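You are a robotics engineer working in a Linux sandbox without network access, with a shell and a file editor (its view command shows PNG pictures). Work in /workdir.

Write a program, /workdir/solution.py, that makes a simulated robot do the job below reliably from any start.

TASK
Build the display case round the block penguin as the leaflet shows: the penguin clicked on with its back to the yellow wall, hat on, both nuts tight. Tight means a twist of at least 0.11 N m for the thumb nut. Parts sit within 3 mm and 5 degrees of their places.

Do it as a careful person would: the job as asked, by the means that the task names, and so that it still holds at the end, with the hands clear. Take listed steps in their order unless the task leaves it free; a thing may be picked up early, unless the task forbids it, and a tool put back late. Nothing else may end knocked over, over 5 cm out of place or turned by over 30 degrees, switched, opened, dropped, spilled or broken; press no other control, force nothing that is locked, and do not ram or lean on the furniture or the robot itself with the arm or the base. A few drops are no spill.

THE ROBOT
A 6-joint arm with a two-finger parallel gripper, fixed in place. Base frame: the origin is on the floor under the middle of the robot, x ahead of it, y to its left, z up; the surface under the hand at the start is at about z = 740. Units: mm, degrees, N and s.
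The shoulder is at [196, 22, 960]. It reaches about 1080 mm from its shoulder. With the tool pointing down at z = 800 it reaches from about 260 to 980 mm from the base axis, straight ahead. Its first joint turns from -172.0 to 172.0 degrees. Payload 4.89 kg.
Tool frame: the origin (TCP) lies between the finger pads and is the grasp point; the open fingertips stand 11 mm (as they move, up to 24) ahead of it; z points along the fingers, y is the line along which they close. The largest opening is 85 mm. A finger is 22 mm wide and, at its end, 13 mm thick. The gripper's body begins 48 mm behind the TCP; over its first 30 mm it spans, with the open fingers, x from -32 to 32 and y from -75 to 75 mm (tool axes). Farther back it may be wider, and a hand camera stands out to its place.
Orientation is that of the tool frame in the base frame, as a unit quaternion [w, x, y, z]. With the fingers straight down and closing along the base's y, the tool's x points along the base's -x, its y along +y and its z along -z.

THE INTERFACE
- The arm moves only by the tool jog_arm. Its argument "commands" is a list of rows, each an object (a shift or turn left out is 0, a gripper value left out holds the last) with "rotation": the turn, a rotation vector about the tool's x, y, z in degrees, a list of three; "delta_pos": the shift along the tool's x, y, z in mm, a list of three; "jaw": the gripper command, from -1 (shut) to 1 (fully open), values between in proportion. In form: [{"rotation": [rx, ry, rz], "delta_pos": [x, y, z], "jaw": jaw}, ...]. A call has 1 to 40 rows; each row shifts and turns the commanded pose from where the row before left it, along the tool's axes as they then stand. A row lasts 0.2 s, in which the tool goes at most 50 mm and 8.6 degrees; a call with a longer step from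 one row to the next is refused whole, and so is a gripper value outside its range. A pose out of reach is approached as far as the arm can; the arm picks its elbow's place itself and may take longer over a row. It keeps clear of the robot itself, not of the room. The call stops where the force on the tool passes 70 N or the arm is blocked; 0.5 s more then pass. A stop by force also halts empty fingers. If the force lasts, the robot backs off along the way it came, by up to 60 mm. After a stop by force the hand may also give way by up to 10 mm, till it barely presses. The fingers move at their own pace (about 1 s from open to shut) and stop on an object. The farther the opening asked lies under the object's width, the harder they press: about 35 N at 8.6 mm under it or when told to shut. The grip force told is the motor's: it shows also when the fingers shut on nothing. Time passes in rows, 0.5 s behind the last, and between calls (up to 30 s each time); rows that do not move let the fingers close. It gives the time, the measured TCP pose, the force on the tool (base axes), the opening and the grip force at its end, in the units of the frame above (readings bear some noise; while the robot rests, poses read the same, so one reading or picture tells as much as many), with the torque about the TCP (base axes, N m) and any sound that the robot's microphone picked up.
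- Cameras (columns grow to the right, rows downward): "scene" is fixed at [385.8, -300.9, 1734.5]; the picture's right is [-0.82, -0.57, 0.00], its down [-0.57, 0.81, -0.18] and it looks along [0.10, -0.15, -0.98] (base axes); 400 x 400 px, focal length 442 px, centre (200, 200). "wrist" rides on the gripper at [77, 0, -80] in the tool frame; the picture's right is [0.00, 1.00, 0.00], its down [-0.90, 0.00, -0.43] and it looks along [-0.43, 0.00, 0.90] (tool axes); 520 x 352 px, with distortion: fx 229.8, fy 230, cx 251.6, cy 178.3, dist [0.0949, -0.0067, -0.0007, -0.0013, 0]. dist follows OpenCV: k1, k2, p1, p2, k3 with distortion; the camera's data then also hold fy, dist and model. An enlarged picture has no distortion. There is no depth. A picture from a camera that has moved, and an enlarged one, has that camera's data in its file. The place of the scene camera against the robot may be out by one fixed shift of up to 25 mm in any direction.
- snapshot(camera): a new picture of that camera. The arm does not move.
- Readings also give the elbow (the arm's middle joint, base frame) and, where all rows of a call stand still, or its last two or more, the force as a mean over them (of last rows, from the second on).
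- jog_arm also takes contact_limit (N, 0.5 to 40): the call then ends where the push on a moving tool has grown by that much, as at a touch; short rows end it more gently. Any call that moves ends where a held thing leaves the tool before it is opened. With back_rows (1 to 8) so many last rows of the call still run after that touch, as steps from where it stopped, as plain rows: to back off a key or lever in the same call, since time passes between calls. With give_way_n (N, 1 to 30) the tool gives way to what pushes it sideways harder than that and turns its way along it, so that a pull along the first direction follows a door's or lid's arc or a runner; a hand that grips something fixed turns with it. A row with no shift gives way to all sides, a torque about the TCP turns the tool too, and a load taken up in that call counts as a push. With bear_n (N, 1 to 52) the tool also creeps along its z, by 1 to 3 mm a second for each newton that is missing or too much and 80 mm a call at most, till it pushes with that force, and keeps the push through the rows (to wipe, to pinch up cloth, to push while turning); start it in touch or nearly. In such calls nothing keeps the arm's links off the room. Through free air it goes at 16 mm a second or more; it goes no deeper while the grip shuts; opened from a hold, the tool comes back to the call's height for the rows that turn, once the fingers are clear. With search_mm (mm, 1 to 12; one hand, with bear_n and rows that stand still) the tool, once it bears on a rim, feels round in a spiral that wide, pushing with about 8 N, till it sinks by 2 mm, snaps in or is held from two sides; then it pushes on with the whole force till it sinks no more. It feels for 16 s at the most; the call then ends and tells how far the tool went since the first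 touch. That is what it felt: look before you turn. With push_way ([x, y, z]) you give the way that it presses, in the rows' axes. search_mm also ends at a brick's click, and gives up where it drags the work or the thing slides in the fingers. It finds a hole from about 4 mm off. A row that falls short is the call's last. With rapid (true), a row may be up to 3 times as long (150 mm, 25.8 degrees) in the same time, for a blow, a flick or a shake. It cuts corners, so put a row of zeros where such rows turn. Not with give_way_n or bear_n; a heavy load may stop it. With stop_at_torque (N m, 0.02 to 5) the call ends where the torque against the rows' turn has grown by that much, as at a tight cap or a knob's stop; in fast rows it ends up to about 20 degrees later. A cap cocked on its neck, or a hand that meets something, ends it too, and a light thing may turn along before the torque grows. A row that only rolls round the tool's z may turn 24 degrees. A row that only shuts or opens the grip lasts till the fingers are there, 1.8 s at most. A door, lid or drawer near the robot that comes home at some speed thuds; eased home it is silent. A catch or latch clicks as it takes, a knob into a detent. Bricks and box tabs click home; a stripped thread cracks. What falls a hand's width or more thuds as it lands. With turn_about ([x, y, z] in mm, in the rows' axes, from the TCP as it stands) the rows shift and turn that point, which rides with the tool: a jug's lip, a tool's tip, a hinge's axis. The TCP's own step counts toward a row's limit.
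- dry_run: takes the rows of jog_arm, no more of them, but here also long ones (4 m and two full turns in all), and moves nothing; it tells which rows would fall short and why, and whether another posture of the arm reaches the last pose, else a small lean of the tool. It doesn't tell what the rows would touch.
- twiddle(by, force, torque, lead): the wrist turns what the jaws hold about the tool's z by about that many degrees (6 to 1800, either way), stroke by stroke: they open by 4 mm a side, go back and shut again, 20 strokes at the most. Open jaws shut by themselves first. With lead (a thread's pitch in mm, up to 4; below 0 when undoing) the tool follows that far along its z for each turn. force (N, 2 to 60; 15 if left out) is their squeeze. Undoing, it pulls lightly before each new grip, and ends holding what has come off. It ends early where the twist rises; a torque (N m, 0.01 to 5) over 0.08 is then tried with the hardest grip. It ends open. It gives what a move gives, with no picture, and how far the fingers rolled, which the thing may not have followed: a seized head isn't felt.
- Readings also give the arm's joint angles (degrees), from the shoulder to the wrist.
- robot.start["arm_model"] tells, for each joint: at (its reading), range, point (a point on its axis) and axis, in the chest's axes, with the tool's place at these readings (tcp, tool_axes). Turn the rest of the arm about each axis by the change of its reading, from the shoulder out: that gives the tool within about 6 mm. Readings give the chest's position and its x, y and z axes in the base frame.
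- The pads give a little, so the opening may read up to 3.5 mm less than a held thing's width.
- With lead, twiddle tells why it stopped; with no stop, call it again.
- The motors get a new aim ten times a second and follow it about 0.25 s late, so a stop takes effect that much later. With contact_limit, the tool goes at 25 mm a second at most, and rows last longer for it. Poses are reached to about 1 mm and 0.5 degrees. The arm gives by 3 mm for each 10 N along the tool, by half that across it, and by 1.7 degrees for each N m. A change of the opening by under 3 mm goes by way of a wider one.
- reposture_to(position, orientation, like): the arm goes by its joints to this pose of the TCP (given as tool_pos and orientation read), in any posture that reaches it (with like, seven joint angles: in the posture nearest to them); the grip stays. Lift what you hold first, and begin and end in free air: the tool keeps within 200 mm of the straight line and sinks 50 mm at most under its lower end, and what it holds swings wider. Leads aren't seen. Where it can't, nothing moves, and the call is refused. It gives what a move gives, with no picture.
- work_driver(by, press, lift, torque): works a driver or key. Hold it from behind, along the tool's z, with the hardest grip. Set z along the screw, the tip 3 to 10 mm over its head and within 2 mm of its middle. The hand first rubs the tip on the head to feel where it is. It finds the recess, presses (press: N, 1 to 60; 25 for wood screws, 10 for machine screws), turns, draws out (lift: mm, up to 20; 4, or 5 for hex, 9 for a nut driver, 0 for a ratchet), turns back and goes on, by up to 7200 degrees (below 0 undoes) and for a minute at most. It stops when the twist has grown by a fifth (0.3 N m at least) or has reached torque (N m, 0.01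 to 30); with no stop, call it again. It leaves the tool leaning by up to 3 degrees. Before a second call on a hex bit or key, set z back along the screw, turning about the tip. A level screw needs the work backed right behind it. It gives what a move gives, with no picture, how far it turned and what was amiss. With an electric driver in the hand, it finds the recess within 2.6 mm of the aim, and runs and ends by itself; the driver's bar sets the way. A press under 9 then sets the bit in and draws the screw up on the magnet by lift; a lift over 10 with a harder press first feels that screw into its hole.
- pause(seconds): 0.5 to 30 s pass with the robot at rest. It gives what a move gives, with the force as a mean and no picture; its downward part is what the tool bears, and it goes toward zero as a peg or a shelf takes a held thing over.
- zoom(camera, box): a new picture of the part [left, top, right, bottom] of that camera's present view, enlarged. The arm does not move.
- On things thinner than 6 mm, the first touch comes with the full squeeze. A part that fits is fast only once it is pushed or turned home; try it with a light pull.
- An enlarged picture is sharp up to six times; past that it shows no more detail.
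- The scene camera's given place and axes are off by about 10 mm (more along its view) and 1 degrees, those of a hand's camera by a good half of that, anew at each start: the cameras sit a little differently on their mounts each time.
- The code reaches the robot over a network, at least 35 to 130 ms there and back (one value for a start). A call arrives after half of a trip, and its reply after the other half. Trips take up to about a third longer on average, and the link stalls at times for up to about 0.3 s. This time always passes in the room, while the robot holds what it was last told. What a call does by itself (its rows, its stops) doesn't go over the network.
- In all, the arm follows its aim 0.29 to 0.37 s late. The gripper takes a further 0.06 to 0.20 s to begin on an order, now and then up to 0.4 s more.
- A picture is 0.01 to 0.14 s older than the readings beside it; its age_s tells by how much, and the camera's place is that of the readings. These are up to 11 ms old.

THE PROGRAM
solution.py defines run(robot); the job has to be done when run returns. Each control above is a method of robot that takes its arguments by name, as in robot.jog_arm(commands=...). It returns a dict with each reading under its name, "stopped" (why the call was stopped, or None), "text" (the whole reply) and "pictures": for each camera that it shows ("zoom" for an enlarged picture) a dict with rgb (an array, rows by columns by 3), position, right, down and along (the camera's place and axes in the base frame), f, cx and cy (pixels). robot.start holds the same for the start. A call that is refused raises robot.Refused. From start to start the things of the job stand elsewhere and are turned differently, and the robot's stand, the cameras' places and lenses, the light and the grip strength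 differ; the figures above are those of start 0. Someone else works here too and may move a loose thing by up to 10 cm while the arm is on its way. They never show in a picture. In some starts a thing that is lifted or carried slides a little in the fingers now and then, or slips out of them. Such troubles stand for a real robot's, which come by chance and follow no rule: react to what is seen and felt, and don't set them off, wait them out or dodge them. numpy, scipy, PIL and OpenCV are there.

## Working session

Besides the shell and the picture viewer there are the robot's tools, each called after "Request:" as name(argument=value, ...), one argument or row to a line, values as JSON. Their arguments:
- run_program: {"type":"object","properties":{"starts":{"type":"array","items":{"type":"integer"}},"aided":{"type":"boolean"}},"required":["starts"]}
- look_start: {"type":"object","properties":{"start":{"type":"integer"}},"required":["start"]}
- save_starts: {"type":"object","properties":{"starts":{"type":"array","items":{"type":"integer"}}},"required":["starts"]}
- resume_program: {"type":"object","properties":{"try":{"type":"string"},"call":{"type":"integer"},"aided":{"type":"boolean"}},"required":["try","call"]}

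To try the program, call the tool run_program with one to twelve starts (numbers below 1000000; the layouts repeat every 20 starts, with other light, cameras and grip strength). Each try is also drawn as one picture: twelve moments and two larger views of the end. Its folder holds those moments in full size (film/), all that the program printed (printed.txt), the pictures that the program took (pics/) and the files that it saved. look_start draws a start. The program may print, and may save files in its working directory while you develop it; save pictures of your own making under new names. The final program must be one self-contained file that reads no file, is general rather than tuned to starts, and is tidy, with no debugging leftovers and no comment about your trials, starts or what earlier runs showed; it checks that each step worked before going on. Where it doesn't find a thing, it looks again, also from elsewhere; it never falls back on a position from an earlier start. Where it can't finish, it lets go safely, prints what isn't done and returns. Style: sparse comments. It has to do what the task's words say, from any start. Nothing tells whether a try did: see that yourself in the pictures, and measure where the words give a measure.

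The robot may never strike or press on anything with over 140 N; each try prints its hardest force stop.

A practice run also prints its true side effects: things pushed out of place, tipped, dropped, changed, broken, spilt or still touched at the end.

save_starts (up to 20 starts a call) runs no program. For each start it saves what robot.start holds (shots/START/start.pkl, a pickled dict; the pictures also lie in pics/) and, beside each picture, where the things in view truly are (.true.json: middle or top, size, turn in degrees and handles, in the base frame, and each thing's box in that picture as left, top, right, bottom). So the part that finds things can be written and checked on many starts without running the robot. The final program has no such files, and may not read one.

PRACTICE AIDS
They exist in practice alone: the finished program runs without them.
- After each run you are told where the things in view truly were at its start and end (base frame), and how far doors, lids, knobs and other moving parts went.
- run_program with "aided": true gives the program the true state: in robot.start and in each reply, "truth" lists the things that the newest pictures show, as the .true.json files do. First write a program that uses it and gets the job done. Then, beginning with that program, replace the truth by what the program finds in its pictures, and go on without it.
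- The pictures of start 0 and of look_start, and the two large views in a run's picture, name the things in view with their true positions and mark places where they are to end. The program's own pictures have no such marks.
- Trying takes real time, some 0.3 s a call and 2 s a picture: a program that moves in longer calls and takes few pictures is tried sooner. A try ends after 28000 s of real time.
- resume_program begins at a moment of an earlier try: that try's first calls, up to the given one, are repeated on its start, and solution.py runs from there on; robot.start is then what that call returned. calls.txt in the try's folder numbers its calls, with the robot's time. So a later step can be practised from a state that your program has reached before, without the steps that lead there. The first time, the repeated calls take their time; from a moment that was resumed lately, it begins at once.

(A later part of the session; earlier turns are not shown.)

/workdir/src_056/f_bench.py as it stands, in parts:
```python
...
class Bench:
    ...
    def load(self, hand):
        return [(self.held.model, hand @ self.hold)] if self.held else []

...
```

```bash
cd /workdir && sed -n 1,345p src/g_job.py
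```

```text
# ---------------------------------------------------------------- the job

class Pinch:
    """Two opposite faces of a part, by their half length and span of height, and where to take them."""

    def __init__(self, headings, width, half, span, tips, asides=(), cost=0.0, base=np.eye(4)):
        self.headings, self.width, self.tips, self.cost, self.base = headings, width, tips, cost, base
        self.asides = [0] + [s * x for x in asides for s in (-1, 1)]
        self.face = lattice(np.linspace(-half, half, 13), np.linspace(*span, 25)).reshape(-1, 3)[:, [0, 2, 1]]


SQUARE, ROUND = range(0, 360, 90), range(0, 360, 15)
PINCHES = {
    PENGUIN: [Pinch((90, 270), 33, 16, (43, 66), (45.5, 50), [6]),
              Pinch((0, 180), 33, 16, (10, 66), (55.5, 20), [6], 4), Pinch((90, 270), 65, 8, (18, 37), [18], [], 12),
              *[Pinch((0, 180), 76, 6, (-6, 6), [-8], [], 12, shift(z=38) @ turn(x=x)) for x in (-90, 90)]],
    HAT: [Pinch(SQUARE, 33, 16, (0, 18), (3.5, 6, 9, -1), [6])],
    POST: [Pinch(SQUARE, 18, 8, (0, 100), (64, 76, 82), [4]), Pinch(SQUARE, 18, 8, (0, 100), (64, 44), [8.5], 8)],
    PANE: [Pinch((0, 180), 3, 40, (0, 99), (71, 78), [15]), Pinch((0, 180), 3, 40, (0, 99), (71, 82, 55), [30], 5)],
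    LID: [Pinch(ROUND, 26, 1, (5, 27), (8.5, 14))],
    NUT: [Pinch(ROUND, 22, 1, (4, 14), (3.3, 6), [5]),
          Pinch(range(0, 360, 45), 22, 1, (4, 14), (9.2, -7.6), [1.4, 2.6, 5], 4)]}
LEANS = [0] + [s * a for a in (8, 16, 24, 34, 45, 56, 67, 79, 90, 101, 113, 124, 135, 146) for s in (-1, 1)]
STEEPEST = 68.0
NUDGES = [(0, 0), (0, 0), (1.2, 0), (-1.2, 0), (0, 1.2), (0, -1.2)]
BRICKS, GENTLE, FULL_SQUEEZE_MM, MOST_N_PER_MM = (PENGUIN, HAT), 18.0, 8.6, 5.5
TWISTS, LEAD, PANE_WIDTH, POST_ACROSS = [0.17] * 4 + [0.14] * 3, 1.5, 80, 25


class Grip:
    """A pose of the hand in a part's frame, and the part's width there; a loose one does not suit its faces."""

    def __init__(self, pose, width, cost, loose=False):
        self.pose, self.width, self.cost, self.loose = pose, width, cost, loose


@functools.cache
def grips(model):
    """All grips that lay the pads well on the part, the plainest first."""
    found = []
    for pinch in PINCHES[model]:
        reach = tip_reach(pinch.width)
        for (k, z), x, lean in itertools.product(enumerate(pinch.tips), pinch.asides, LEANS):
            G = shift(x, 0, z + 6) @ turn(y=lean) @ shift(z=reach - 6) @ DOWN
            P = apply(inv(G), pinch.face)
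            covered = P[(np.abs(P[:, 0]) < 10) & (P[:, 2] < reach)]
            poses = [pinch.base @ turn(z=heading) @ G for heading in pinch.headings]
            shut = clearance(hand_model(pinch.width + 3), poses[0], [(model, np.eye(4))], 1)
            if len(covered) and np.ptp(covered, axis=0).max() > 4.5 and shut > 0.5:
                cost = pinch.cost + 0.1 * min(abs(lean), 180 - abs(lean)) + (lean != 0) + 0.9 * (x != 0) + 2.0 * k
                found += [Grip(pose, pinch.width, cost) for pose in poses]
    return sorted(found + edge_grips() * (model is PANE), key=lambda g: g.cost)


def edge_grips():
    """A pane with no room behind it is taken across its width, by a corner of each fingertip."""
    found = []
    for lean, z, side, heading in itertools.product((0, 25, 45, 58, 67, 80, 90, 105), (86, 70, 54), (-1, 1), (90, 270)):
        x = 6 * np.sin(np.radians(lean)) + 11 * abs(np.cos(np.radians(lean))) + 3
        G = shift(side * x, 0, z) @ turn(y=side * lean) @ shift(z=tip_reach(PANE_WIDTH) - 6) @ DOWN
        found.append(Grip(turn(z=heading) @ G, PANE_WIDTH, 17 + min(abs(lean - 67) / 5, 5) - z / 16))
    return found


def twins(model, T):
    """The poses that look alike: posts and panes are the same either way up, and a nut all round."""
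    if model is NUT and 45 < tilt_of(T) < 135:
        return [T @ turn(z=np.degrees(np.arctan2(T[2, 1], T[2, 0])))]
    flipped = T @ shift(z=2 * model.centre[2]) @ turn(y=180)
    return [U for U in (T, flipped) if U[2, 2] > -0.5] if model in FAINT else [T]


def overlap(model, hold, width):
    """How far the fingertips reach over a part so held."""
    return tip_reach(width) - apply(hold, model.corners)[:, 2].min()


class Choice:
    def __init__(self, merit, opening, T=None, grip=None):
        """T is the part's pose, opening the hand's round it."""
        self.merit, self.opening, self.T, self.grip = merit, opening, T, grip


class Job(Bench):
    def __init__(self, robot):
        super().__init__(robot)
        self.planned_hold = self.first_hold = self.width = None
        self.spare, self.shunned, self.unsure = [], [], False

    # ------------------------------------------------------------ planning

    def room(self, part, hand, T, width, margins, enough):
        """The best opening for the hand round the part at T, by the room that it leaves."""
        if lean_of(hand) > STEEPEST or not self.possible(hand, width):
            return None
        others, best = self.things(part), None
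        back = hand @ shift(z=-overlap(part.model, inv(hand) @ T, width) - 12)
        if not self.possible(back, min(width + margins[0], OPEN)):
            return None
        for k, opening in enumerate(min(width + m, OPEN) for m in margins):
            model, room = hand_model(opening), enough
            if best and best.merit >= enough - k:
                break
            if not self.possible(hand, opening) or clearance(model, hand, [(part.model, T)], 1) < 0.9:
                continue
            for U in [hand] + [back, raised(hand, 25), raised(back, 40)] * int(lean_of(hand) > 5):
                room = clearance(model, U, others, room)
            for link, U in self.arm.links(hand) + self.arm.links(back):
                room = clearance(link, U, others, room + 10) - 10
            if room > 0.8 and (best is None or room - k > best.merit):
                best = Choice(room - k, opening)
        return best

    def seats(self, part):
        turns = [turn(z=yaw) for yaw in range(0, 360, SYMMETRY[part.model] * (2 if part.model is NUT else 1))]
        return [self.plinth.T @ part.seat @ U for U in turns]

    def free_spots(self, part):
        """The freest places on the board, well apart from each other, the best first."""
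        spots = [self.board @ shift(*p) for p in lattice(range(-250, 251, 25), range(-100, 101, 25)).reshape(-1, 3)]
        room = np.array([clearance(part.model, T, self.things(part), 110) - gap(T, self.arm.aim) / 30 for T in spots])
        chosen = []
        for k in np.argsort(-room):
            if len(chosen) < 5 and room[k] > min(5, room.max() - 1) and all(gap(spots[k], T) > 70 for T in chosen):
                chosen.append(spots[k])
        return chosen

    def parking(self, part):
        """Free places where the part can stand upright."""
        if part.model is PANE:
            free = [T for T in self.stations(PANE) if clearance(PANE, T, self.things(part)[1:], 5) > 4]
            return [T @ turn(z=yaw) for T in free for yaw in (0, 180)]
        return [T @ turn(z=yaw) for T in self.free_spots(part) for yaw in range(0, 360, 45)]

    def better_lies(self, part):
        """Free places where the part lies as it does now, but turned so that it can be stood up from there."""
        model, parking = part.model, self.parking(part)
        flat = frame(R=self.rest(model, twins(model, part.T)[0], 1e3)[:3, :3]) @ shift(*-model.centre)
        flat = raised(flat, -apply(flat, model.corners)[:, 2].min())
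        lies = (spot @ turn(z=yaw) @ flat for spot in self.free_spots(part) for yaw in range(0, 360, 60))
        return list(itertools.islice((T for T in lies if self.best_grip(part, T, parking)), 4))

    def best_goal(self, part, hold, width, goals, on_plinth=False):
        best = None
        if hold[2, 2] > 0.1 and not on_plinth:  # taken from below, the part is laid on its side instead of upright
            side = max((turn(*s * 90 * hold[1, :3]) for s in (-1, 1)), key=lambda U: -(U @ inv(hold))[2, 2])
            side = raised(side, -apply(side, part.model.corners)[:, 2].min())
            goals = [T @ side if T[2, 2] > 0.9 else T for T in goals if T[2, 2] < 0.9 or part.T[2, 2] < -0.6]
        for goal in goals:
            hand = goal @ inv(hold)
            if on_plinth and part.model is NUT and (lean_of(hand) > 4 or abs(hold[0, 3]) > 2):
                continue
            choice = self.room(part, hand, goal, width, (11, 7), 4)
            if choice:
                above = raised(hand, part.entry + 4)
                others = self.blockers(above, self.plinth, part) + [(part.model, above @ hold)]
                seen = on_plinth and self.sight(above, choice.opening, self.case(), self.plinth.T, others)
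                roll = abs(self.arm.roll(hand)) / (60 if part.model is NUT and on_plinth else 200)
                merit = choice.merit + min(seen / 150, 1) - roll
                if best is None or merit > best.merit:
                    best = Choice(merit, choice.opening, goal)
        return best

    def shuns(self, hand):
        return any(gap(hand, U) < 8 and np.abs(np.diag(inv(U) @ hand)).min() > 0.97 for U in self.shunned)

    def best_grip(self, part, pose, goals, on_plinth=False):
        """The best grip that takes the part from that pose to one of the goals."""
        best = None
        for grip, T in itertools.product(grips(part.model), twins(part.model, pose)):
            if best and 13 - grip.cost < best.merit + 0.4:
                break
            hand = T @ grip.pose
            if on_plinth and lean_of(grip.pose) > STEEPEST or self.shuns(hand):
                continue
            take = self.room(part, hand, T, grip.width, (18, 12, 7), 8)
            if take and (best is None or take.merit + 5 - grip.cost > best.merit + 0.4):
                put = self.best_goal(part, inv(grip.pose), grip.width, goals, on_plinth)
                if put and (best is None or take.merit + put.merit - grip.cost > best.merit):
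                    best = Choice(take.merit + put.merit - grip.cost, take.opening, T, grip)
        return best

    def loose_grip(self, part):
        """A pinch from any side that has room; the squeeze will turn the part to suit the pads."""
        middle, found = level_pivot(part.model, part.T), []
        for lean, way, heading in itertools.product((0, 15, 30, 45), range(0, 360, 45), ROUND):
            G = middle @ turn(z=way) @ turn(y=lean) @ turn(z=heading) @ DOWN
            across = apply(inv(G), part.model.corners)[:, 1]
            width = int(np.ptp(across)) + 1
            if width < OPEN - 7 and (lean or not way):
                found += [Grip(G @ shift(x, across.min() + width / 2, depth - tip_reach(width)), width,
                               width + lean / 5 + abs(x) / 2 - depth, True)
                          for x in (0, -7, 7) for depth in (7, 2, -2.5, -6) if depth > 2.5 - part.model.half.min()]
        for grip in sorted(found, key=lambda g: g.cost):
            hand = part.T @ grip.pose
            take = not self.shuns(hand) and self.room(part, hand, part.T, grip.width, (12, 7), 4)
            if take:
                return Choice(take.merit, take.opening, part.T, grip)

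    def plan(self, part):
        """A grip that leads to the part's seat, or else to a place where it can be taken anew."""
        self.spare, best = [], self.best_grip(part, part.T, self.seats(part), True)
        for places in (self.parking, self.better_lies):
            if best is None:
                self.spare = places(part)
                best = self.best_grip(part, part.T, self.spare)
        return best

    # ------------------------------------------------------------ taking a part

    def pick(self, part, choice):
        arm, model, G, width = self.arm, part.model, choice.grip.pose, choice.grip.width
        part.T = choice.T
        self.shunned.append(part.T @ G)  # unless it works
        self.travel(part.T @ G @ shift(z=-overlap(model, inv(G), width) - 12), choice.opening)
        view = self.camera.shoot(apply(part.T, model.corners))
        fit = fit_edges(model, part.T, [view], [1, 1, 0, 0, 0, 0.7], 3, level_pivot(model, part.T),
                        self.blockers(view.hand, part))
        if fit.good(0.3 if model is HAT else 0.4, 15):
            part.T = fit.T
        elif part.doubted is None or distance(model, part.doubted, part.T) > 3:
            part.doubted = part.T  # if it is found here again, this view of it is merely poor
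            self.shunned.pop()
            raise Failed(f'the {part.name} is not seen where it was')
        if not arm.move(part.T @ G, step=4, settle=2, contact_limit=6) and gap(arm.at, part.T @ G) > 2:
            raise Failed(f'the hand met something beside the {part.name}')
        if width == PANE_WIDTH:
            arm.move(shift(*-8 * np.sign(G[1, 3]) * part.T[:3, 1]) @ arm.aim, step=1, contact_limit=3)
        before = inv(arm.at) @ part.T
        if choice.grip.loose or model in BRICKS:
            self.close_gently(width)
            width = round(arm.opening) if choice.grip.loose else width
        else:
            arm.grip(0)
        if width == PANE_WIDTH:
            before = inv(arm.at) @ part.T
        self.held, self.width, self.planned_hold = part, width, inv(G)
        self.hold = shift(*(before - inv(G))[:3, 3] * [1, 0, 1]) @ inv(G)
        if not self.holding():
            self.held = None
            arm.grip(choice.opening)
            raise Failed(f'the fingers missed the {part.name}')
        view = self.camera.shoot(apply(part.T, model.corners))
        fit = self.fit_hold(view, view.hand @ self.hold, [0.8, 0.3, 0.1, 0.2, 0.15, 2 if model is LID else 0.5], 2.5)
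        self.first_hold = self.hold = inv(view.hand) @ fit.T if fit.good(0.5, 15) else self.hold
        way = part.T[:3, 2] if tilt_of(part.T) < 5 and part.T[2, 2] > 0 else np.array([0, 0, 1])
        if not arm.move(shift(*way * 28) @ arm.aim, step=4, contact_limit=15):
            if self.holding():
                self.release(choice.opening)
            raise Failed(f'the {part.name} would not lift')
        self.shunned.clear()

    def close_gently(self, width):
        """Closes the fingers by small steps till they squeeze enough; a hard squeeze breaks bricks."""
        arm, opening = self.arm, width - 2.0
        while opening > -4:
            arm.grip(opening)
            if arm.squeeze > GENTLE or arm.opening - opening > FULL_SQUEEZE_MM + 1:
                return
            opening -= max((GENTLE - arm.squeeze) / MOST_N_PER_MM, 0.9)

    def freedom(self, part, way):
        """The room round the part once shifted that way; the table's edge counts as an obstacle."""
        T = shift(*way) @ part.T
        P = apply(inv(self.board) @ T, part.model.skin)
        return min(self.keep_out.depth(P)[:, 2:].min(), P[:, 1].min() + BOARD_HALF[1] + 20,
                   clearance(part.model, T, self.things(part), 40))

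    def drag(self, part):
        """Presses the shut fingertips on a low part that has no room round it, and draws it into the open."""
        arm, heights = self.arm, apply(part.T, part.model.corners)[:, 2]
        if np.ptp(heights) > 45:
            return
        way = max((rot([0, 0, heading]) @ [30, 0, 0] for heading in ROUND),
                  key=lambda w: self.freedom(part, w / 3) + self.freedom(part, w))
        top = np.r_[apply(part.T, part.model.centre)[:2], heights.max() + tip_reach(0)]
        for aside, heading in itertools.product((0, 0.2, 0.35, 0.5), ROUND):
            hand = facing(top + aside * way, heading)
            if all(self.possible(U, 0) and clearance(hand_model(0), U, self.things(part), 3) > 2
                   for U in (hand, shift(*way) @ hand)):
                self.travel(raised(hand, 12), 0)
                if not arm.move(raised(hand, -np.ptp(heights) / 2 - 3), step=2, contact_limit=6):
                    arm.move(shift(*way) @ arm.aim, step=1.5, bear_n=10)
                    part.T = shift(*way / 2) @ part.T
                arm.move(raised(arm.aim, 25), step=5, contact_limit=6)
                return

    def holding(self):
        return max(self.width - 3, 1.2) < self.arm.opening < self.width + 3 and self.arm.squeeze > 6

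    def fit_hold(self, view, T, sigma, reach):
        pivot = inv(T) @ view.hand @ shift(z=8)
        return fit_edges(self.held.model, T, [view], sigma, reach, pivot, self.blockers(view.hand, self.held), None)

    def check_hold(self, view, doubt=False):
        """Finds whether the part has slid or swung in the fingers; a swing takes more to believe."""
        model, first, last = self.held.model, view.hand @ self.first_hold, view.hand @ self.hold
        across = 0.12 + max(tilt_of(self.first_hold), lean_of(view.hand)) / 25
        starts = [last] + [raised(first, -d) for d in np.arange(4, overlap(model, self.first_hold, self.width), 7)]
        best = self.fit_hold(view, last, [0.1, 0.3, 0.3, 0.1, 0.1, 0.3], 1.5)
        for swing, gain in [(0.1, 1.1)] + [(3, 1.08 if doubt else 1.35)] * (model is not NUT):
            if best.share ** 2 * gain < 1:
                fit = max((self.fit_hold(view, T, [across, 0.3, 3, 0.2, swing, 0.5], 6) for T in starts), key=Fit.merit)
                best = fit if fit.merit() > gain * best.merit() else best
        if best.good(0.4, 12):
            self.hold = inv(view.hand) @ best.T
        return best

    # ------------------------------------------------------------ fitting a part

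    def observe(self, doubt=False):
        """Takes a picture and brings the held part's and the plinth's poses up to date."""
        part = self.held
        if not self.holding():
            raise Failed(f'the {part.name} slipped out')
        held = [apply(self.arm.at @ self.hold @ shift(z=z), part.model.corners) for z in (0, -12)]
        view = self.camera.shoot(np.vstack([*held, apply(self.plinth.T, PLINTH.corners)]))
        self.check_hold(view, doubt)
        self.track_plinth([view])

    def offset(self, place):
        """The held part's pose in the frame of its place on the plinth."""
        return inv(self.plinth.T @ place) @ self.arm.aim @ self.hold

    def height(self, place):
        return (inv(self.plinth.T @ place) @ self.arm.at @ self.hold)[2, 3]

    def line_up(self, place, height, doubt):
        """Brings the held part's lower end over its place."""
        for _ in range(3):
            self.arm.move(raised(self.plinth.T @ place, height) @ inv(self.hold), step=3, settle=3, contact_limit=5)
            self.observe(doubt)
            miss = self.offset(place)
            if np.hypot(*miss[:2, 3]) < 0.7 and abs(miss[2, 3] - height) < 3 and np.linalg.norm(rotvec(miss)) < 1.2:
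                return

    def sink(self, place, height, limit):
        """Lowers the held part to that height over its place; False if it met something first."""
        depth = self.offset(place)[2, 3] - height
        return self.arm.move(raised(self.arm.aim, -depth), step=4 if depth > 30 else 1.2, contact_limit=limit)

    def click_home(self, place):
        for limit in (12, 20, 28):
```

```bash
cd /workdir && sed -n 345,600p src/g_job.py; sed -n 1,119p src/b_models.py
```

```text
        for limit in (12, 20, 28):
            if 'snap' not in self.arm.heard:
                self.sink(place, -2 - limit / 3, limit)
        if 'snap' in self.arm.heard:
            return True
        self.observe()
        return self.height(place) < 1

    def slide_home(self, part, place):
        """Slides a post or pane down; its foot is leant outward, to pass the edge of the case's floor."""
        if not self.sink(place, FLOOR - BASE + 6, 8) and not self.sink(place, FLOOR - BASE + 6, 14):
            return False
        top = self.plinth.T @ shift(*part.seat[:2, 3], POST_TOP)
        upright = self.plinth.T @ place @ inv(self.hold)

        def lean(angle, height):
            outward = turn(*angle * np.cross(unit(part.seat[:3, 3] * [1, 1, 0]), [0, 0, 1]))
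            self.arm.move(top @ outward @ inv(top) @ raised(upright, height), step=2, settle=3, contact_limit=10)

        for angle in (0.4, 1.0, 1.8):
            lean(angle, FLOOR - BASE + 4)
            self.sink(place, -20, 4)
            if self.height(place) < 2:
                if part.model is PANE:  # back against that edge, it turns the posts square
                    lean(-1.2, self.height(place) + 0.7)
                break
        return True

    def enter(self, part, place):
        """Feels the part into its place and presses it home; False if it stands on a rim."""
        for limit in (8, 16) if part.model in BRICKS else (4, 8):
            self.sink(place, part.entry - 7.5, limit)
            if self.height(place) < part.entry - 3.5:
                break
        else:
            return False
        if part.model in BRICKS:
            return self.click_home(place)
        if part.model is not LID:
            return part.model is NUT or self.slide_home(part, place)
        for limit in (8, 14):
            self.sink(place, -5, limit)
            if self.height(place) < 2.5:
                break
        return self.height(place) < 6

    def insert(self, part, goal):
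        arm, place = self.arm, inv(self.plinth.T) @ goal
        self.travel(raised(goal, part.entry + 28 + 70 * (part.model is PENGUIN)) @ inv(self.hold))
        self.observe()
        for attempt, nudge in enumerate(NUDGES):
            self.line_up(place @ shift(*nudge), part.entry + 4, attempt > 0)
            if self.enter(part, place @ shift(*nudge)):
                return True
            free = arm.move(raised(arm.aim, part.entry + 4 - self.offset(place)[2, 3]), step=3, contact_limit=8)
            if part.model is NUT and not free and self.holding():  # the thread has caught it
                return True
        return False

    def release(self, opening):
        arm, part = self.arm, self.held
        if arm.force[2] > 4:
            arm.move(raised(arm.aim, arm.force[2] / 4), step=3)
        part.T, self.held = arm.aim @ self.hold, None
        arm.grip(opening)
        arm.move(arm.aim @ shift(z=-overlap(part.model, self.hold, self.width) - 12), step=5, contact_limit=6)

    def set_down(self, part):
        arm = self.arm
        places = self.spare or self.parking(part)
        put = (self.best_goal(part, self.hold, self.width, places)
               or self.best_goal(part, self.planned_hold, self.width, places))
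        if put is None:
            return self.lay_down(part)
        self.travel(raised(put.T, 50) @ inv(self.hold))
        for nudge in (0, 0, 1.3, -1.3, 2.6, -2.6, 4, -4):
            view = self.camera.shoot(np.vstack([apply(T, part.model.corners) for T in (arm.at @ self.hold, put.T)]))
            self.check_hold(view, True)
            goal = put.T @ shift(y=nudge) @ inv(self.hold)
            arm.move(raised(goal, 25), step=4, settle=2, contact_limit=5)
            arm.move(raised(goal, -4), step=1.5, contact_limit=3)
            if not self.holding():
                raise Failed(f'the {part.name} slipped out')
            if part.model is not PANE or tilt_of(put.T) > 20 or gap(arm.at, goal) < 10:
                self.release(put.opening)
                part.T, part.fallen = put.T, bool(put.T[2, 2] < 0.94)
                return
            arm.move(raised(arm.aim, 6), step=3)
        raise Failed(f'the {part.name} would not go into the rack')

    def lay_down(self, part):
        """Puts the part on the freest place of the board, just as it is held."""
        arm = self.arm
        middle = apply(arm.aim @ self.hold, part.model.centre)
        over = self.aloft(shift(*self.free_spots(part)[0][:3, 3] - middle) @ arm.aim)
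        self.travel(over)
        arm.move(raised(over, -ALOFT - 40), step=4, contact_limit=4)
        self.release(self.width + 12)
        part.lose()

    def round_nut(self, part, roll):
        """The hand's pose with its fingertips a little above the lid, round the nut's rod."""
        tcp = apply(self.plinth.T @ part.seat, [0, 0, 5.5 + tip_reach(22)])
        return self.arm.unrolled(tcp, DOWN[:3, 2]) @ turn(z=roll)

    def tighten(self, part):
        arm = self.arm
        for twist in TWISTS:  # less is asked at last, in case the fingers slip
            arm.read(self.robot.twiddle(by=1200, force=15, torque=twist, lead=LEAD))
            arm.aim, self.held, part.T = arm.at.copy(), None, self.plinth.T @ part.seat
            tight = 'rose to the torque' in (arm.stopped or '')
            if tight or 'nothing' in (arm.stopped or ''):
                break
            arm.move(self.round_nut(part, arm.roll(arm.aim)), step=2, settle=2, contact_limit=5)
        arm.move(raised(arm.aim, 25), step=5, contact_limit=6)
        if not tight:
            part.fallen = True
            raise Failed(f'the {part.name} did not get tight')

    def seen_at_seat(self, part):
        """The part's seat, and the edge fit of what is seen there."""
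        points = np.vstack([apply(p.T, p.model.corners) for p in (part, self.plinth)])
        views = self.close_views(part.model, part.T, points, 6, part)
        self.track_plinth(views)
        seat = min(self.seats(part), key=lambda T: np.linalg.norm(rotvec(inv(T) @ part.T)))
        for leeway in (2, 0.3):  # a fit that sinks into the case is repeated at the seat's height
            fit = fit_edges(part.model, seat, views, [0.7, 0.7, leeway, 0.7, 0.7, 2], 4,
                            others=self.blockers(None, part), ground='board' if part.model is NUT else None)
            if (inv(seat) @ fit.T)[2, 3] > -1.5:
                break
        return seat, fit

    def inspect(self, part):
        """Whether the part is seen to sit in its place."""
        seat, fit = self.seen_at_seat(part)
        askew = np.linalg.norm(rotvec(inv(seat) @ fit.T))
        part.placed = bool(fit.good(0.4, 15) and gap(seat, fit.T) < 2.5 and askew < 4.5)
        if part.placed:
            part.T = seat
        return part.placed

    def square(self, post):
        """Whether the post stands square; if the panes have turned it, it is taken by two edges and turned back."""
        arm, (seat, fit) = self.arm, self.seen_at_seat(post)
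        askew = yaw_of(inv(seat) @ fit.T)
        if abs(askew) < 2.2 or not fit.good(0.5):
            return fit.good(0.5)
        outward = yaw_of(self.plinth.T) + np.degrees(np.arctan2(post.seat[1, 3], post.seat[0, 3]))
        top = shift(*apply(fit.T, [0, 0, 90 + tip_reach(POST_ACROSS)])) @ turn(z=outward)
        G = min((shift(x=5) @ turn(z=yaw) @ DOWN for yaw in (0, 180)), key=lambda U: abs(arm.roll(top @ U)))
        start = top @ turn(z=askew) @ G
        self.travel(raised(start, 25), POST_ACROSS + 9)
        if arm.move(start, step=3, settle=2, contact_limit=4):
            arm.grip(POST_ACROSS - 4)
            arm.move(top @ G, settle=3, contact_limit=10)
            arm.grip(POST_ACROSS + 9)
        arm.move(raised(arm.aim, 25), step=5, contact_limit=6)
        return False

    def recover(self, part):
        arm = self.arm
        if self.held and not self.holding():  # it has fallen somewhere back along the way
            at = apply(arm.at @ self.hold, part.model.centre)
            back = (apply(part.T, part.model.centre) - at) * [1, 1, 0]
            self.held, self.unsure = None, True
            part.lose(at + back * min(1, 50 / (np.linalg.norm(back) + 1)))
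        if self.aloft(arm.aim)[2, 3] > arm.aim[2, 3] + 1:
            arm.move(raised(arm.aim, 40) if self.held else arm.aim @ shift(z=-40), step=4, contact_limit=10)

    def attempt(self, part):
        """One try to bring the part to its seat; True if it is then seen there."""
        if not self.held:
            self.locate(part)
            miss = (inv(self.plinth.T @ part.seat) @ part.T)[:3, 3]
            if part.model is NUT and np.hypot(*miss[:2]) < 3 and abs(miss[2]) < 10:
                self.travel(self.round_nut(part, 0), 34)
                self.tighten(part)
                return self.inspect(part)
            if np.linalg.norm(miss) < 2.5 and self.inspect(part):
                return True
            wary, self.unsure = self.unsure or bool(self.shunned), False
            if wary:
                self.look_round(part)
            choice = self.plan(part) or wary and self.loose_grip(part)
            if not choice:
                self.shunned.clear()
                part.fallen = self.unsure = True
                if wary:
                    self.drag(part)
                self.swap(part)
                raise Failed(f'the {part.name} cannot be grasped')
            self.pick(part, choice)
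            if choice.grip.loose:
                self.lay_down(part)
                return False
        put = self.best_goal(part, self.hold, self.width, self.seats(part), True)
        if put is None or not self.insert(part, put.T):
            self.set_down(part)
            part.fallen |= put is not None  # it may have been held some other way up
            return False
        if part.model is NUT:
            self.tighten(part)
        else:
            self.release(put.opening)
        return self.inspect(part)

    def persist(self, step, part, tries):
        """Repeats a step till it works, and recovers from what goes wrong in it."""
        moved = False
        for _ in range(tries):
            try:
                if moved:
                    self.locate(self.plinth)
                moved = False
                if step(part):
                    return True
            except Stuck:
                raise
            except Exception as trouble:
                print(f'{part.name}: {trouble}')
                moved |= isinstance(trouble, Moved)
                self.recover(part)
        return False

    def assemble(self, part):
        for post in [p for p in self.parts if p.model is POST and part is self.lid]:
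            if not self.persist(self.square, post, 5):
                print(f'The {post.name} may not stand square.')
        if not self.persist(self.attempt, part, 12):
            raise Stuck(f'the {part.name} could not be fitted')

    def let_go(self):
        """Lays down what is held and lifts the hand clear."""
        with contextlib.suppress(Failed, self.robot.Refused):
            if self.held and self.holding():
                self.lay_down(self.held)
            self.held = None
            self.arm.move(self.aloft(self.arm.aim, 40), step=10, contact_limit=10)


def run(robot):
    job = Job(robot)
    try:
        job.take_stock()
        for part in job.parts:
            job.assemble(part)
        print('The case is built.')
    except Exception as trouble:
        print(f'Stopped: {trouble}. Not done:', ', '.join(p.name for p in job.parts if not p.placed))
    if job.board is not None:
        job.let_go()


# ---------------------------------------------------------------- the parts

RGB = dict(dark=(45, 45, 48), floor=(150, 150, 148), metal=(150, 152, 160), peg=(125, 127, 135), gold=(175, 135, 30),
           red=(150, 35, 35), white=(200, 200, 200), board=(175, 175, 175), wood=(165, 120, 80), pane=(150, 165, 175),
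           hole=(25, 22, 20))


@functools.cache
def colour_step(front, behind):
    if not behind:
        return np.zeros(3)
    a, b = np.array(RGB[front], float), np.array(RGB[behind], float)
    d = a - b
    tint = d - d.mean()
    if np.linalg.norm(tint) > 45 and min(a.max(), b.max()) > 100:
        return unit(tint)
    return unit(d) if np.linalg.norm(d) > 110 else np.zeros(3)


def post_solids(x=0.0, y=0.0, z=0.0):
    return [box((x + a * 2.13, x + a * 8.9), (y + b * 2.13, y + b * 8.9), (z, z + 100), 'metal', creases=True)
            for a in (-1, 1) for b in (-1, 1)] + [
        box((x - 5.42, x + 5.42), (y - 5.42, y + 5.42), (z, z + 99.99), 'metal', creases=True)]


def rod(x, y, top):
    return lathe(x, y, [(2.4, BASE), (2.4, top - 1.5), (1.4, top)], 'metal', 12, creases=True)


# The plinth's origin is the middle of its underside; the yellow wall is on its +y side.
CORNER, BASE, FLOOR, POST_TOP, ROD_TOP = 46.0, 20.0, 24.0, 120.0, 135.4
HEAD, PEG, LID_THICK, LID_TOP = 66.0, 9.5, 5.0, 125.0
PLINTH = Model([box(61.7, 61.7, (0, BASE), 'dark', 0.6), box(44, 36.6, (BASE, FLOOR), 'floor'),
                box(36.6, 44, (BASE, FLOOR - 0.01), 'floor'),
                box(7.75, 7.75, (FLOOR, FLOOR + PEG), 'peg', 1.3, creases=True),
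                box(40, (CORNER - 1.5, CORNER + 1.5), (BASE, 119), 'gold')]
               + [s for x in (-CORNER, CORNER)
                  for s in (*post_solids(x, CORNER, BASE), rod(x, CORNER, 126), rod(x, -CORNER, ROD_TOP))], 2.5)
PENGUIN = Model([box(24.6, 16.5, (0, 42.6), 'dark'), box(16.5, 16.5, (41, HEAD + 0.5), 'dark'),
                 box(7.75, 7.75, (HEAD + 0.5, 75.8), 'peg', 1.3), box(8.6, (-24.1, -16.5), (47.5, 53.6), 'gold'),
                 box(15.5, (-16.6, -16.5), (6, 40), 'white', edges=False)]
                + [s for a in (-1, 1) for s in (box((a * 7.3, a * 24.6), (-24.1, -16.5), (0, 5.5), 'gold'),
                                                box((a * 24, a * 32.6), 8, (18, 37.2), 'dark'))], 1.5)
HAT = Model([box(16.5, 16.5, (0, 18), 'red'), box(8.6, 8.6, (18, 24), 'white')], 1.0)
POST = Model(post_solids(), 1.5)
PANE = Model([box(40, 1.5, (0, 99), 'pane', creases=True)], 0.3)
LID = Model([box(58, 58, (0, LID_THICK), 'dark'), lathe(0, 0, [(12.9, LID_THICK), (12.9, 25)], 'dark', edges=False),
             lathe(0, 0, [(13, 25), (13, 26), (12, 27)], 'gold')])
CLOSED = Model(PLINTH.solids + [Solid(s.points + [0, 0, POST_TOP], s.colour) for s in LID.solids], 2.5)
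NUT = Model([lathe(0, 0, [(11.2, 4), (11.2, 14)], 'gold', 32),
             lathe(0, 0, [(5.6, 0), (5.6, 4)], 'gold', creases=True),
             lathe(0, 0, [(2.6, -0.05), (2.6, 14.05)], 'hole', creases=True)], 1.0)

# The work board's origin is the middle of its top; +y points away from the robot, to the leaflet.
BOARD_THICK, BOARD_HALF, RACK_HEIGHT, STRIP = 8.0, np.array([300.0, 155.0]), 20.0, 345.0
SLOTS, PINS = [(-200, 0), (-200, -55), (-200, -110)], [(190, -100), (260, -100)]
RACKS = Model([box((x - 44.8, x + 44.8), (y + s * 2.4, y + s * 11.8), (0, RACK_HEIGHT), 'wood')
               for x, y in SLOTS for s in (-1, 1)]
              + [lathe(x, y, [(2.4, 0), (2.4, RACK_HEIGHT)], 'metal', 6, edges=False) for x, y in PINS], 3.0)
BOARD = Model([box(*BOARD_HALF, (-BOARD_THICK, 0), 'board')] + RACKS.solids, 6.0)
PATCH = Model([box(60, 60, (0, 18), 'metal', creases=True)], 6.0)


def surroundings(leaflet=(0.0, 0.0), bare=(STRIP, 0.0)):
    """The table, the board, the leaning leaflet and the cluttered strip beside the board.

    leaflet is the place and the slope of its foot; the strip is bare up to bare's x round its y.
    """
    (foot, slope), (edge, middle) = leaflet, bare
    corners = [(x, max(180, foot + slope * x) + y, z) for x in range(-340, 351, 30)
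               for y, z in ((0, -BOARD_THICK), (135, 262), (270, 262), (270, -BOARD_THICK))]
    strip = [Solid([(edge + x, y, z) for x, z in ((4, -BOARD_THICK), (4, 30), (40, 45), (300, 45), (300, -BOARD_THICK))
                    for y in (-600, 600)], None)]
    strip += [box((STRIP, 700), (middle + s * 110, s * 600), (-BOARD_THICK, 45)) for s in (-1, 1)]
    return Model([box(2000, 2000, (-100, -BOARD_THICK)), box(*BOARD_HALF, (-BOARD_THICK, 0)), Solid(corners, None)]
                 + strip, 1e3)


def tip_reach(opening):
    """How far the fingertips stand ahead of the TCP."""
    return np.sqrt(57.0 ** 2 - (opening / 2 - 5.2) ** 2) - 32.3


@functools.cache
def hand_model(opening, with_camera=True):
    y, z = opening / 2, tip_reach(opening)
    solids = [box(32, 45, (-85, -48)), box(39, 42, (-260, -78))]
    if with_camera:
        solids += [box((62, 102), 18, (-112, -80)), box((30, 70), 5, (-112, -98)), box((-54, 0), 21, (-140, -81.5))]
    for s in (-1, 1):
        solids += [box(11, (s * y, s * (y + 7.5)), (z - 38, z)),
                   Solid([(a, s * (y + b), z - c) for a in (-11, 11)
                          for b, c in ((7, 4), (13.5, 4), (33, 45), (7, 45))], None),
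                   box(14, (s * (y + 10), s * (y + 33)), (z - 58, z - 39)),
                   box(13.5, (s * 60, s * 75), (-95, -33), bevel=3),
                   Solid([(a, s * (b + c), d) for a in (-19.5, 19.5) for c in (-6, 6)
                          for b, d in ((y + 7.5, z - 38), (y + 7.5, z - 46), (12.7, -78))], None)]
    return Model(solids, step=1e3)


WRIST = Model([box((-48, 160), 55, (-300, -190))], 1e3)
FOREARM = Model([Solid([(x, y, z + rise) for x, rise in ((46, 0), (-46, 0), (-200, 46))
                        for y in (-190, -50) for z in (-46, 46)], None)], 1e3)


def clearance(model, T, things, enough=12.0):
    """A lower bound of the distance between the model and the things."""
    for other, U in things:
        for a, b, M in ((model, other, inv(T) @ U), (other, model, inv(U) @ T)):
            if enough < 0 or (np.abs(apply(M, b.centre) - a.centre) > a.half + b.radius + enough).any():
                break
            P = apply(M, b.skin)
            P = P[(np.abs(P - a.centre) < a.half + enough).all(1)]
            if not len(P):
                break
            enough = min(enough, a.depth(P).min())
    return enough
```

```bash
cd /workdir && python3 - <<'E'
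import json,glob
for f in sorted(glob.glob('runs/057_start146/pics/*_zoom.json'),key=lambda f:int(f.split('/')[-1].split('_')[0])):
    n=int(f.split('/')[-1].split('_')[0])
    if 110<n<175:
        j=json.load(open(f)); print(n,[round(v) for v in j['position']],[round(v,2) for v in j['along']],round(j.get('f',0)),j.get('t'))
E
sed -n 100,135p runs/057_start146/calls.txt | tr '\n' ';'; cat runs/057_start146/printed.txt; sed -n 140,442p src/f_bench.py
```

```text
116 [558, -401, 1043] [0.1, -0.17, -0.98] 526 None
119 [660, -388, 1019] [-0.45, -0.26, -0.85] 446 None
123 [400, -565, 1042] [-0.2, -0.0, -0.98] 1005 None
126 [360, -429, 1018] [0.0, -0.52, -0.85] 785 None
131 [411, -510, 963] [-0.32, -0.28, -0.9] 906 None
134 [411, -510, 914] [-0.32, -0.3, -0.9] 575 None
140 [534, -309, 1078] [0.26, -0.34, -0.9] 434 None
142 [534, -309, 1054] [0.26, -0.34, -0.9] 444 None
152 [586, -327, 1043] [0.0, -0.19, -0.98] 415 None
156 [461, -365, 1017] [0.53, -0.0, -0.85] 405 None
159 [264, -581, 1044] [0.17, -0.1, -0.98] 1031 None
162 [375, -497, 1018] [-0.26, -0.45, -0.85] 800 None
167 [359, -557, 961] [-0.32, -0.3, -0.9] 896 None
170 [360, -557, 914] [-0.31, -0.29, -0.91] 575 None
100 224.9 s jog_arm;101 228.7 s jog_arm;102 228.8 s zoom;103 232.0 s jog_arm;104 234.5 s jog_arm;105 238.1 s jog_arm;106 238.1 s zoom;107 242.1 s jog_arm;108 244.0 s jog_arm;109 244.0 s zoom;110 246.9 s jog_arm;111 249.4 s jog_arm;112 253.0 s jog_arm;113 254.5 s jog_arm;114 254.5 s zoom;115 257.9 s jog_arm;116 258.0 s zoom;117 262.2 s jog_arm;118 268.1 s jog_arm;119 269.9 s jog_arm;120 272.5 s jog_arm;121 274.1 s jog_arm;122 277.0 s jog_arm;123 278.8 s jog_arm;124 281.2 s jog_arm;125 281.3 s zoom;126 282.2 s jog_arm;127 286.0 s jog_arm;128 286.0 s zoom;129 288.1 s jog_arm;130 291.3 s jog_arm;131 291.3 s zoom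;132 292.3 s jog_arm;133 296.0 s jog_arm;134 296.1 s zoom;135 298.0 s jog_arm;right post: stopped in row 9: the held thing left the tool; the commanded pose is now the measured one
Stopped: the right post was not found. Not done: right post, left pane, right pane, front pane, lid, left nut, right nut
        scene, level = self.robot.start['pictures']['scene'], 748.0
        middle = scene['position'] + scene['along'] * (level - scene['position'][2]) / scene['along'][2]
        heading = np.degrees(np.arctan2(middle[1], middle[0]))
        for aside in (0, 200, -200):
            target = apply(shift(*middle) @ turn(z=heading), [40, 40 + aside, 0])
            self.arm.move(self.camera.pose_for(target, 500, heading, -4), settle=3, opening=OPEN)
            view = self.camera.shoot()
            score, self.board = match_board(Shades(view, guess_white(view)), target)
            if score > 0.3:
                spots = view.project(apply(self.board, lattice(range(-280, 281, 20), range(-140, 141, 20))))
                self.white = np.median(sample(view.smooth, spots)[view.inside(spots)], axis=0)
                views = self.wide_views(0)
                fit = fit_edges(BOARD, self.board, views, [10, 10, 8, 0, 0, 2], 20, ground='wood')
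                self.board = fit_edges(BOARD, fit.T, views, [4, 4, 4, 0, 0, 1], 8, ground='wood').T
                if fit.good(0.35):
                    return views
        raise Stuck('the work board was not found')

    def wide_views(self, attempt, xs=(-220, 0, 220)):
        heading, y = [(90, 30), (-60, -30), (-120, -30), (30, 0), (150, 0)][attempt % 5]
        views = []
        for x in xs:
            poses = [self.view_pose(apply(self.board, [x, y, 0]), yaw_of(self.board) + h, -14, 350)
                     for h in (heading, heading + 30, heading - 30, 90)]
            views += [self.look(T) for T in self.first_possible(poses)]
        return views

    def spots(self, xs, ys):
        """Points of a lattice in the board's frame, on the board or on the table beside it."""
        P = lattice(xs, ys).reshape(-1, 3)
        P[(np.abs(P[:, :2]) > BOARD_HALF).any(1), 2] = -BOARD_THICK
        return apply(self.board, P)

    def spots_round(self, middle, reach, step, fallen):
        """Places round a point; what has fallen may also lie on other things or on top of the case."""
        x, y = apply(inv(self.board), middle)[:2]
        spots = self.spots(np.arange(x - reach, x + reach, step), np.arange(y - reach, y + reach, step))
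        on_case = np.abs(apply(inv(self.plinth.T), spots)[:, :2]).max(1) < 75
        return np.vstack([spots, spots + [0, 0, FLOOR - 2], spots[on_case] + [0, 0, LID_TOP]]) if fallen else spots

    def shades(self, views, known):
        return [Shades(v, self.white, known, self.load(v.hand)) for v in views]

    def shape(self, part):
        """The part's model; for the plinth, with what is already on it."""
        on = [p for p in self.parts if p.placed and p.model is not PANE and part is self.plinth]
        solids = [Solid(apply(p.seat, s.points), s.colour) for p in on for s in p.model.solids]
        return Model(part.model.solids + solids, 1e3) if on else part.model

    def ways(self, part):
        """The part's attitudes; the closed case, alike from all sides, is taken to have turned little."""
        closed = part is self.plinth and self.lid.placed
        return [R for R in attitudes(part.model, part.fallen) if not closed or R[:, 0] @ part.T[:3, 0] > 0.8]

    def survey(self, views, missing=None, not_at=()):
        """Searches the pictures for every loose part that is not where it was."""
        loose = [p for p in (self.plinth, *self.parts) if not p.placed and p is not self.held]
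        loose.sort(key=lambda p: SEARCH_ORDER.index(p.model))
        known, lost = [(p.model, p.T) for p in self.parts if p.placed and p.model is PANE], []
        for part in loose:
            model, trusted = self.shape(part), part.model in (PLINTH, *FAINT)
            if part.T is not None and part is not missing and (
                    trusted or likeness(model, part.T[None], self.shades(views, known))[0] > 0.6):
                known.append((model, part.T))
            else:
                lost.append((part, model))
        for part, model in lost:
            step, side = model.radius / 4.5, 620 if part.fallen else 335
            spots = self.spots(np.arange(-side, side, step), np.arange(-200, 260 if part.fallen else 176, step))
            for T in not_at if part is missing else ():
                spots = spots[np.linalg.norm((spots - apply(T, model.centre))[:, :2], axis=1) > model.radius]
            found = search(model, self.ways(part), spots, self.shades(views, known), 8)
            if found and found[0][0] > 0.3:
                self.set_pose(part, found[0][1])
                known.append((model, part.T))

    def above_ground(self, model, T):
        """The height of the model's lowest point over the board or the table under it."""
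        P = apply(inv(self.board) @ T, model.corners)
        return (P[:, 2] + BOARD_THICK * (np.abs(P[:, :2]) > BOARD_HALF - 3).any(1)).min()

    def rest(self, model, T, slack=1.0):
        """The pose laid flat on the board or the table if it is nearly so, else None."""
        up = T[:3, np.abs(T[2, :3]).argmax()]
        middle, lean = shift(*apply(T, model.centre)), np.degrees(np.cross(up * np.sign(up[2]), [0, 0, 1]))
        T = middle @ turn(*lean) @ inv(middle) @ T
        height = self.above_ground(model, T)
        propped = np.degrees(BOARD_THICK / 2 / model.half[np.abs(T[2, :3]) < 0.5].max())
        flat = np.linalg.norm(lean) < slack * max(0.55 * propped, 2.2) and abs(height) < slack * 2.5
        return raised(T, -height) if flat else None

    def variants(self, model, T):
        """Starting poses for an edge fit, from a rough pose of a fallen part."""
        poses = [T]
        if model is POST:
            level = np.degrees(np.arctan2(T[2, 1], T[2, 0]))
            poses = [T @ turn(z=level + roll) for roll in (0, 30, 60)]
        flats = [self.rest(model, U, 7) for U in poses[:1 if tilt_of(T) > 45 else 3]]
        if model is NUT:  # its colour tells nothing of how it lies
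            flats += [shift(*apply(T, [0, 0, 9])) @ U @ shift(z=-9)
                      for U in (np.eye(4), turn(x=180), frame(R=T[:3, :3]) @ turn(x=180))]
        return poses + [U for U in flats if U is not None]

    def measure(self, part, starts, views, rough=False):
        """The best edge fit from any of these poses."""
        model, others, fits = part.model, self.blockers(views[0].hand, part, self.held), []
        racked = model is PANE and not part.fallen
        for T in starts:
            pivot = level_pivot(model, T)
            if rough:
                T = fit_edges(model, T, views, [6, 6, 4, 5, 5, 5], 12, pivot, others).T
            fit = fit_edges(model, T, views, [3, 3, 0.3 if racked else 2, 3, 3, 4], 5, pivot, others)
            fits.append(fit_edges(model, fit.T, views, [1, 1, 0.3 if racked else 1, 2, 2, 2], 2, pivot, others))
        fit = max(fits, key=Fit.merit)
        flat = self.rest(model, fit.T)
        if flat is not None and not (model is PANE and tilt_of(flat) < 45):
            fit = fit_edges(model, flat, views, [1, 1, 0.3, 0, 0, 2], 2, level_pivot(model, flat), others)
        return fit

    def convincing(self, part, fit):
        """Whether the fit is good, not sunk in the ground, and not another part of the same kind."""
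        apart = [distance(m, T, fit.T) > 9 for m, T in self.things(part) if m is part.model]
        sunk = part.fallen and self.above_ground(part.model, fit.T) < -2 - part.model.radius / 30
        return fit.good(LEAST_SHARE.get(part.model, 0.5)) and all(apart) and not sunk

    def best_of(self, part, found, views):
        """The best edge fit from a search's finds, and from poses scattered round the best of these."""
        def rank(fit):
            return self.convincing(part, fit), fit.merit() * fit.share

        fits, rng = [], np.random.default_rng(0)
        for _, T in found:
            fits.append(self.measure(part, self.variants(part.model, T), views, True))
            if fits[-1].good(0.9, 100) and part.model in FAINT:
                break
        best = max(fits, key=rank, default=None)
        for _ in range(10):
            if best and best.good(0.33) and not best.good(LEAST_SHARE.get(part.model, 0.5) + 0.15):
                pivot, jolt = level_pivot(part.model, best.T), rng.normal(size=3) * part.model.radius / 12
                T = best.T @ pivot @ frame(jolt, rot(rng.normal(size=3) * 7)) @ inv(pivot)
                best = max(best, self.measure(part, [T], views, True), key=rank)
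        return best

    def examine(self, part, just_seen=False):
        """Looks closely where the part is thought to be; True if it is there."""
        views = self.close_views(part.model, part.T, apply(part.T, part.model.corners), 22, part)
        if not views:
            return False
        fit = self.measure(part, [part.T], views)
        confirmed = just_seen and fit.good(0.55) and distance(part.model, fit.T, part.T) < 3
        if not fit.good(0.8) or part.model is PENGUIN:
            shades = self.shades(views, self.things(part, *(self.parts if part is self.plinth else [])))
            spots = self.spots_round(apply(part.T, part.model.centre), 29, 3.5, part.fallen)
            found = search(self.shape(part), self.ways(part), spots, shades, 5, 8)
            if part.fallen:
                fit = self.best_of(part, [(0, fit.T)] + found[:3], views)
            else:
                fit = self.measure(part, [fit.T] + [T for _, T in found], views)
        if self.convincing(part, fit):
            self.set_pose(part, fit.T)
        return self.convincing(part, fit) or confirmed

    def hunt(self, part, middle):
        """Searches round a point for the part, however it may lie."""
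        model, T, part.fallen = part.model, shift(*middle[:2], self.board[2, 3]), True
        views = self.close_views(PATCH, T, apply(T, box(110, 110, (0, 60)).points), 0, part, 3)
        if not views:
            return False
        spots = self.spots_round(middle, 130, max(model.radius / 7, 4), True)
        found = search(model, self.ways(part), spots, self.shades(views, self.things(part)), 6, 12)
        fit = self.best_of(part, [f for f in found[:4] if f[0] > 0.25], views)
        part.T = fit.T if fit and fit.good(0.6 if model in FAINT else 0.35) else None
        return part.T is not None and self.examine(part, self.convincing(part, fit))

    def track_plinth(self, views):
        """Follows the plinth as it is nudged."""
        plinth = self.plinth
        others = self.blockers(views[0].hand, plinth, *[self.lid] * self.lid.placed)
        fit = fit_edges(self.case(), plinth.T, views, [0.7, 0.7, 0, 0, 0, 0.5], 1.5, others=others)
        if not fit.good(0.7, 30):
            wider = fit_edges(self.case(), plinth.T, views, [2, 2, 0, 0, 0, 1.5], 5, others=others)
            fit = wider if wider.merit() > 1.25 * fit.merit() else fit
        if fit.good(0.5, 30):
            self.set_pose(plinth, fit.T)
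        elif fit.count > 30 * fit.share or not fit.count:
            raise Moved('the plinth has moved')

    def locate(self, part):
        """Finds the part where it was, else round there, else anywhere on and by the board."""
        if part.T is not None:
            if self.examine(part):
                return
            part.near = apply(part.T, part.model.centre)
        if part.near is not None and (part.fallen or part.model in FAINT) and self.hunt(part, part.near):
            return
        not_at = []
        for attempt in range(0 if part.model in FAINT else 3):
            side = 440 if part.fallen else 220
            self.survey(self.wide_views(attempt, range(-side, side + 1, 220)), part, not_at)
            if part.T is not None and self.examine(part):
                return
            not_at += [part.T] * (part.T is not None)
            part.fallen |= attempt > 0 and part is not self.plinth
        tiles = list(self.spots(np.linspace(-280, 280, 5), (-90, 90))) * (part is not self.plinth)
        if part.near is not None:
            tiles.sort(key=lambda p: np.linalg.norm(p - part.near))
        if not any(self.hunt(part, middle) for middle in tiles):
            raise Stuck(f'the {part.name} was not found')

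    def find_leaflet(self):
        """Finds the leaflet's foot as the line where the table's wood ends."""
        view = self.look(self.view_pose(apply(self.board, [0, 205, 0]), yaw_of(self.board) + 90, 5, 350))
        s = Shades(view, self.white)
        wood, shown = s.maps[SHADES['wood']].ravel(), s.open[SHADES['wood']].ravel()
        foot, slope, x = np.meshgrid(np.arange(185, 260, 1.5), np.arange(-0.25, 0.25, 0.01), np.arange(-300, 301, 10))
        P = np.stack([x, foot + slope * x, 0 * x - BOARD_THICK], -1)
        before, beyond = (s.pixels(apply(inv(view.pose) @ self.board @ shift(y=y), P)) for y in (-3, 3))
        score = (wood[before] * (shown - wood)[beyond]).sum(2, keepdims=True)
        best = np.unravel_index(score.argmax(), score.shape)
        if score.max() > 18:
            self.limits['leaflet'] = foot[best] - 4, slope[best]

    def find_clutter(self, part):
        """Finds how far the table is bare beside the board, abreast of the part."""
        middle = apply(inv(self.board) @ part.T, part.model.centre)[1]
        xs, ys = np.arange(STRIP, 520, 5), np.clip(middle + np.arange(-110, 111, 5), -150, 150)
        spots = self.spots(xs, ys)
        bare = part.model.depth(apply(inv(part.T), spots)).min(1) < 14
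        poses = (self.view_pose(spots.mean(0), yaw_of(self.board) + h, -20, 300) for h in (0, 45, -45, 90, -90))
        for T in self.first_possible(poses):
            s = Shades(self.look(T), self.white)
            bare |= s.maps[SHADES['wood']].ravel()[s.pixels(apply(inv(s.view.pose), spots))] > 0.3
        cluttered = (~bare).reshape(len(ys), -1).sum(0) > 1
        self.limits['bare'] = max(STRIP, xs[cluttered].min(initial=xs[-1]) - 5), middle

    def look_round(self, part):
        """Brings the other loose parts up to date, and what is next to this one closely."""
        T = part.T
        x, y, _ = apply(inv(self.board) @ T, part.model.centre)
        if y > 30:
            self.find_leaflet()
        if x > 250:
            self.find_clutter(part)
        self.keep_out = surroundings(**self.limits)
        self.survey(self.wide_views(0))
        part.T = T
        for other in self.parts:
            if other is not part and not other.placed and other.T is not None and gap(other.T, T) < 110:
                self.examine(other)

    def swap(self, part):
        """Makes the next loose part of the same kind stand for this one; taking that may free this one too."""
        alike = [p for p in self.parts if p.model is part.model and not p.placed]
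        states = [(p.T, p.near, p.fallen) for p in alike]
        for p, state in zip(alike, states[1:] + states[:1]):
            p.T, p.near, p.fallen = state

    def calibrate(self, wide):
        """Corrects the camera's mount from pictures of the plinth taken in many attitudes."""
        plinth, views, board_pixel = self.plinth, [], wide[0].project(self.board[:3, 3])
        middle = apply(plinth.T, [0, 0, 55])
        outward = np.degrees(np.arctan2(middle[1], middle[0]))
        for heading, pitch, aside in ((0, 22, 0), (0, -26, 0), (-80, -22, 90), (-80, 12, -70), (-150, -5, 0),
                                      (80, -22, -90), (100, 12, 50)):
            poses = [self.aloft(self.view_pose(middle, outward + heading + h, pitch) @ shift(y=aside))
                     for h in (0, 25, -25, 50, -50)]
            views += [self.look(T, apply(plinth.T, PLINTH.corners), 18) for T in self.first_possible(poses)]
        others = self.blockers(None, plinth)
        fits = [(fit_edges(PLINTH, plinth.T, [v], [8, 8, 8, 0, 0, 3], 18, others=others), v) for v in views]
        fits = [(fit.T, v) for fit, v in fits if fit.good(0.6, 200)]
        if len(fits) < 4:
            return False
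        # each picture shows the plinth displaced by the mount's error, turned as the camera is
        A = np.vstack([np.c_[np.eye(3), -v.pose[:3, :3]] for _, v in fits] + [0.1 * np.eye(6)[3:]])
        x = np.linalg.lstsq(A, np.concatenate([T[:3, 3] for T, _ in fits] + [np.zeros(3)]), rcond=None)[0]
        self.camera.error, T = shift(*x[3:]), frame(x[:3], fits[0][0][:3, :3])
        for reach in (6, 1.5):
            fit = fit_edges(PLINTH, T, [v for _, v in fits], [6, 6, 8, 0, 0, 3], reach, others=others, calibrate=True)
            T = fit.T
        if not fit.good(0.65, 500):
            self.camera.error = np.eye(4)
            return False
        plinth.T, self.board[:3, 3] = T, wide[0].on_plane(board_pixel, T[2, 3])
        for reach in (15, 4):
            self.board = fit_edges(BOARD, self.board, wide, [6, 6, 0, 0, 0, 1], reach, ground='wood').T
        return True

    def reset_parts(self):
        stations = {model: iter(self.stations(model)) for model in SYMMETRY}
        for part in self.parts:
            part.T = next(stations[part.model], None)

    def take_stock(self):
        views, not_at = self.find_board(), []
        for attempt in range(1, 5):
            self.reset_parts()
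            self.survey(views, self.plinth, not_at[1:])
            if self.plinth.T is not None and self.calibrate(views):
                self.reset_parts()
                return self.survey(views)
            not_at += [self.plinth.T] * (self.plinth.T is not None)
            views = self.wide_views(attempt)
        raise Stuck('the plinth was not found')
```

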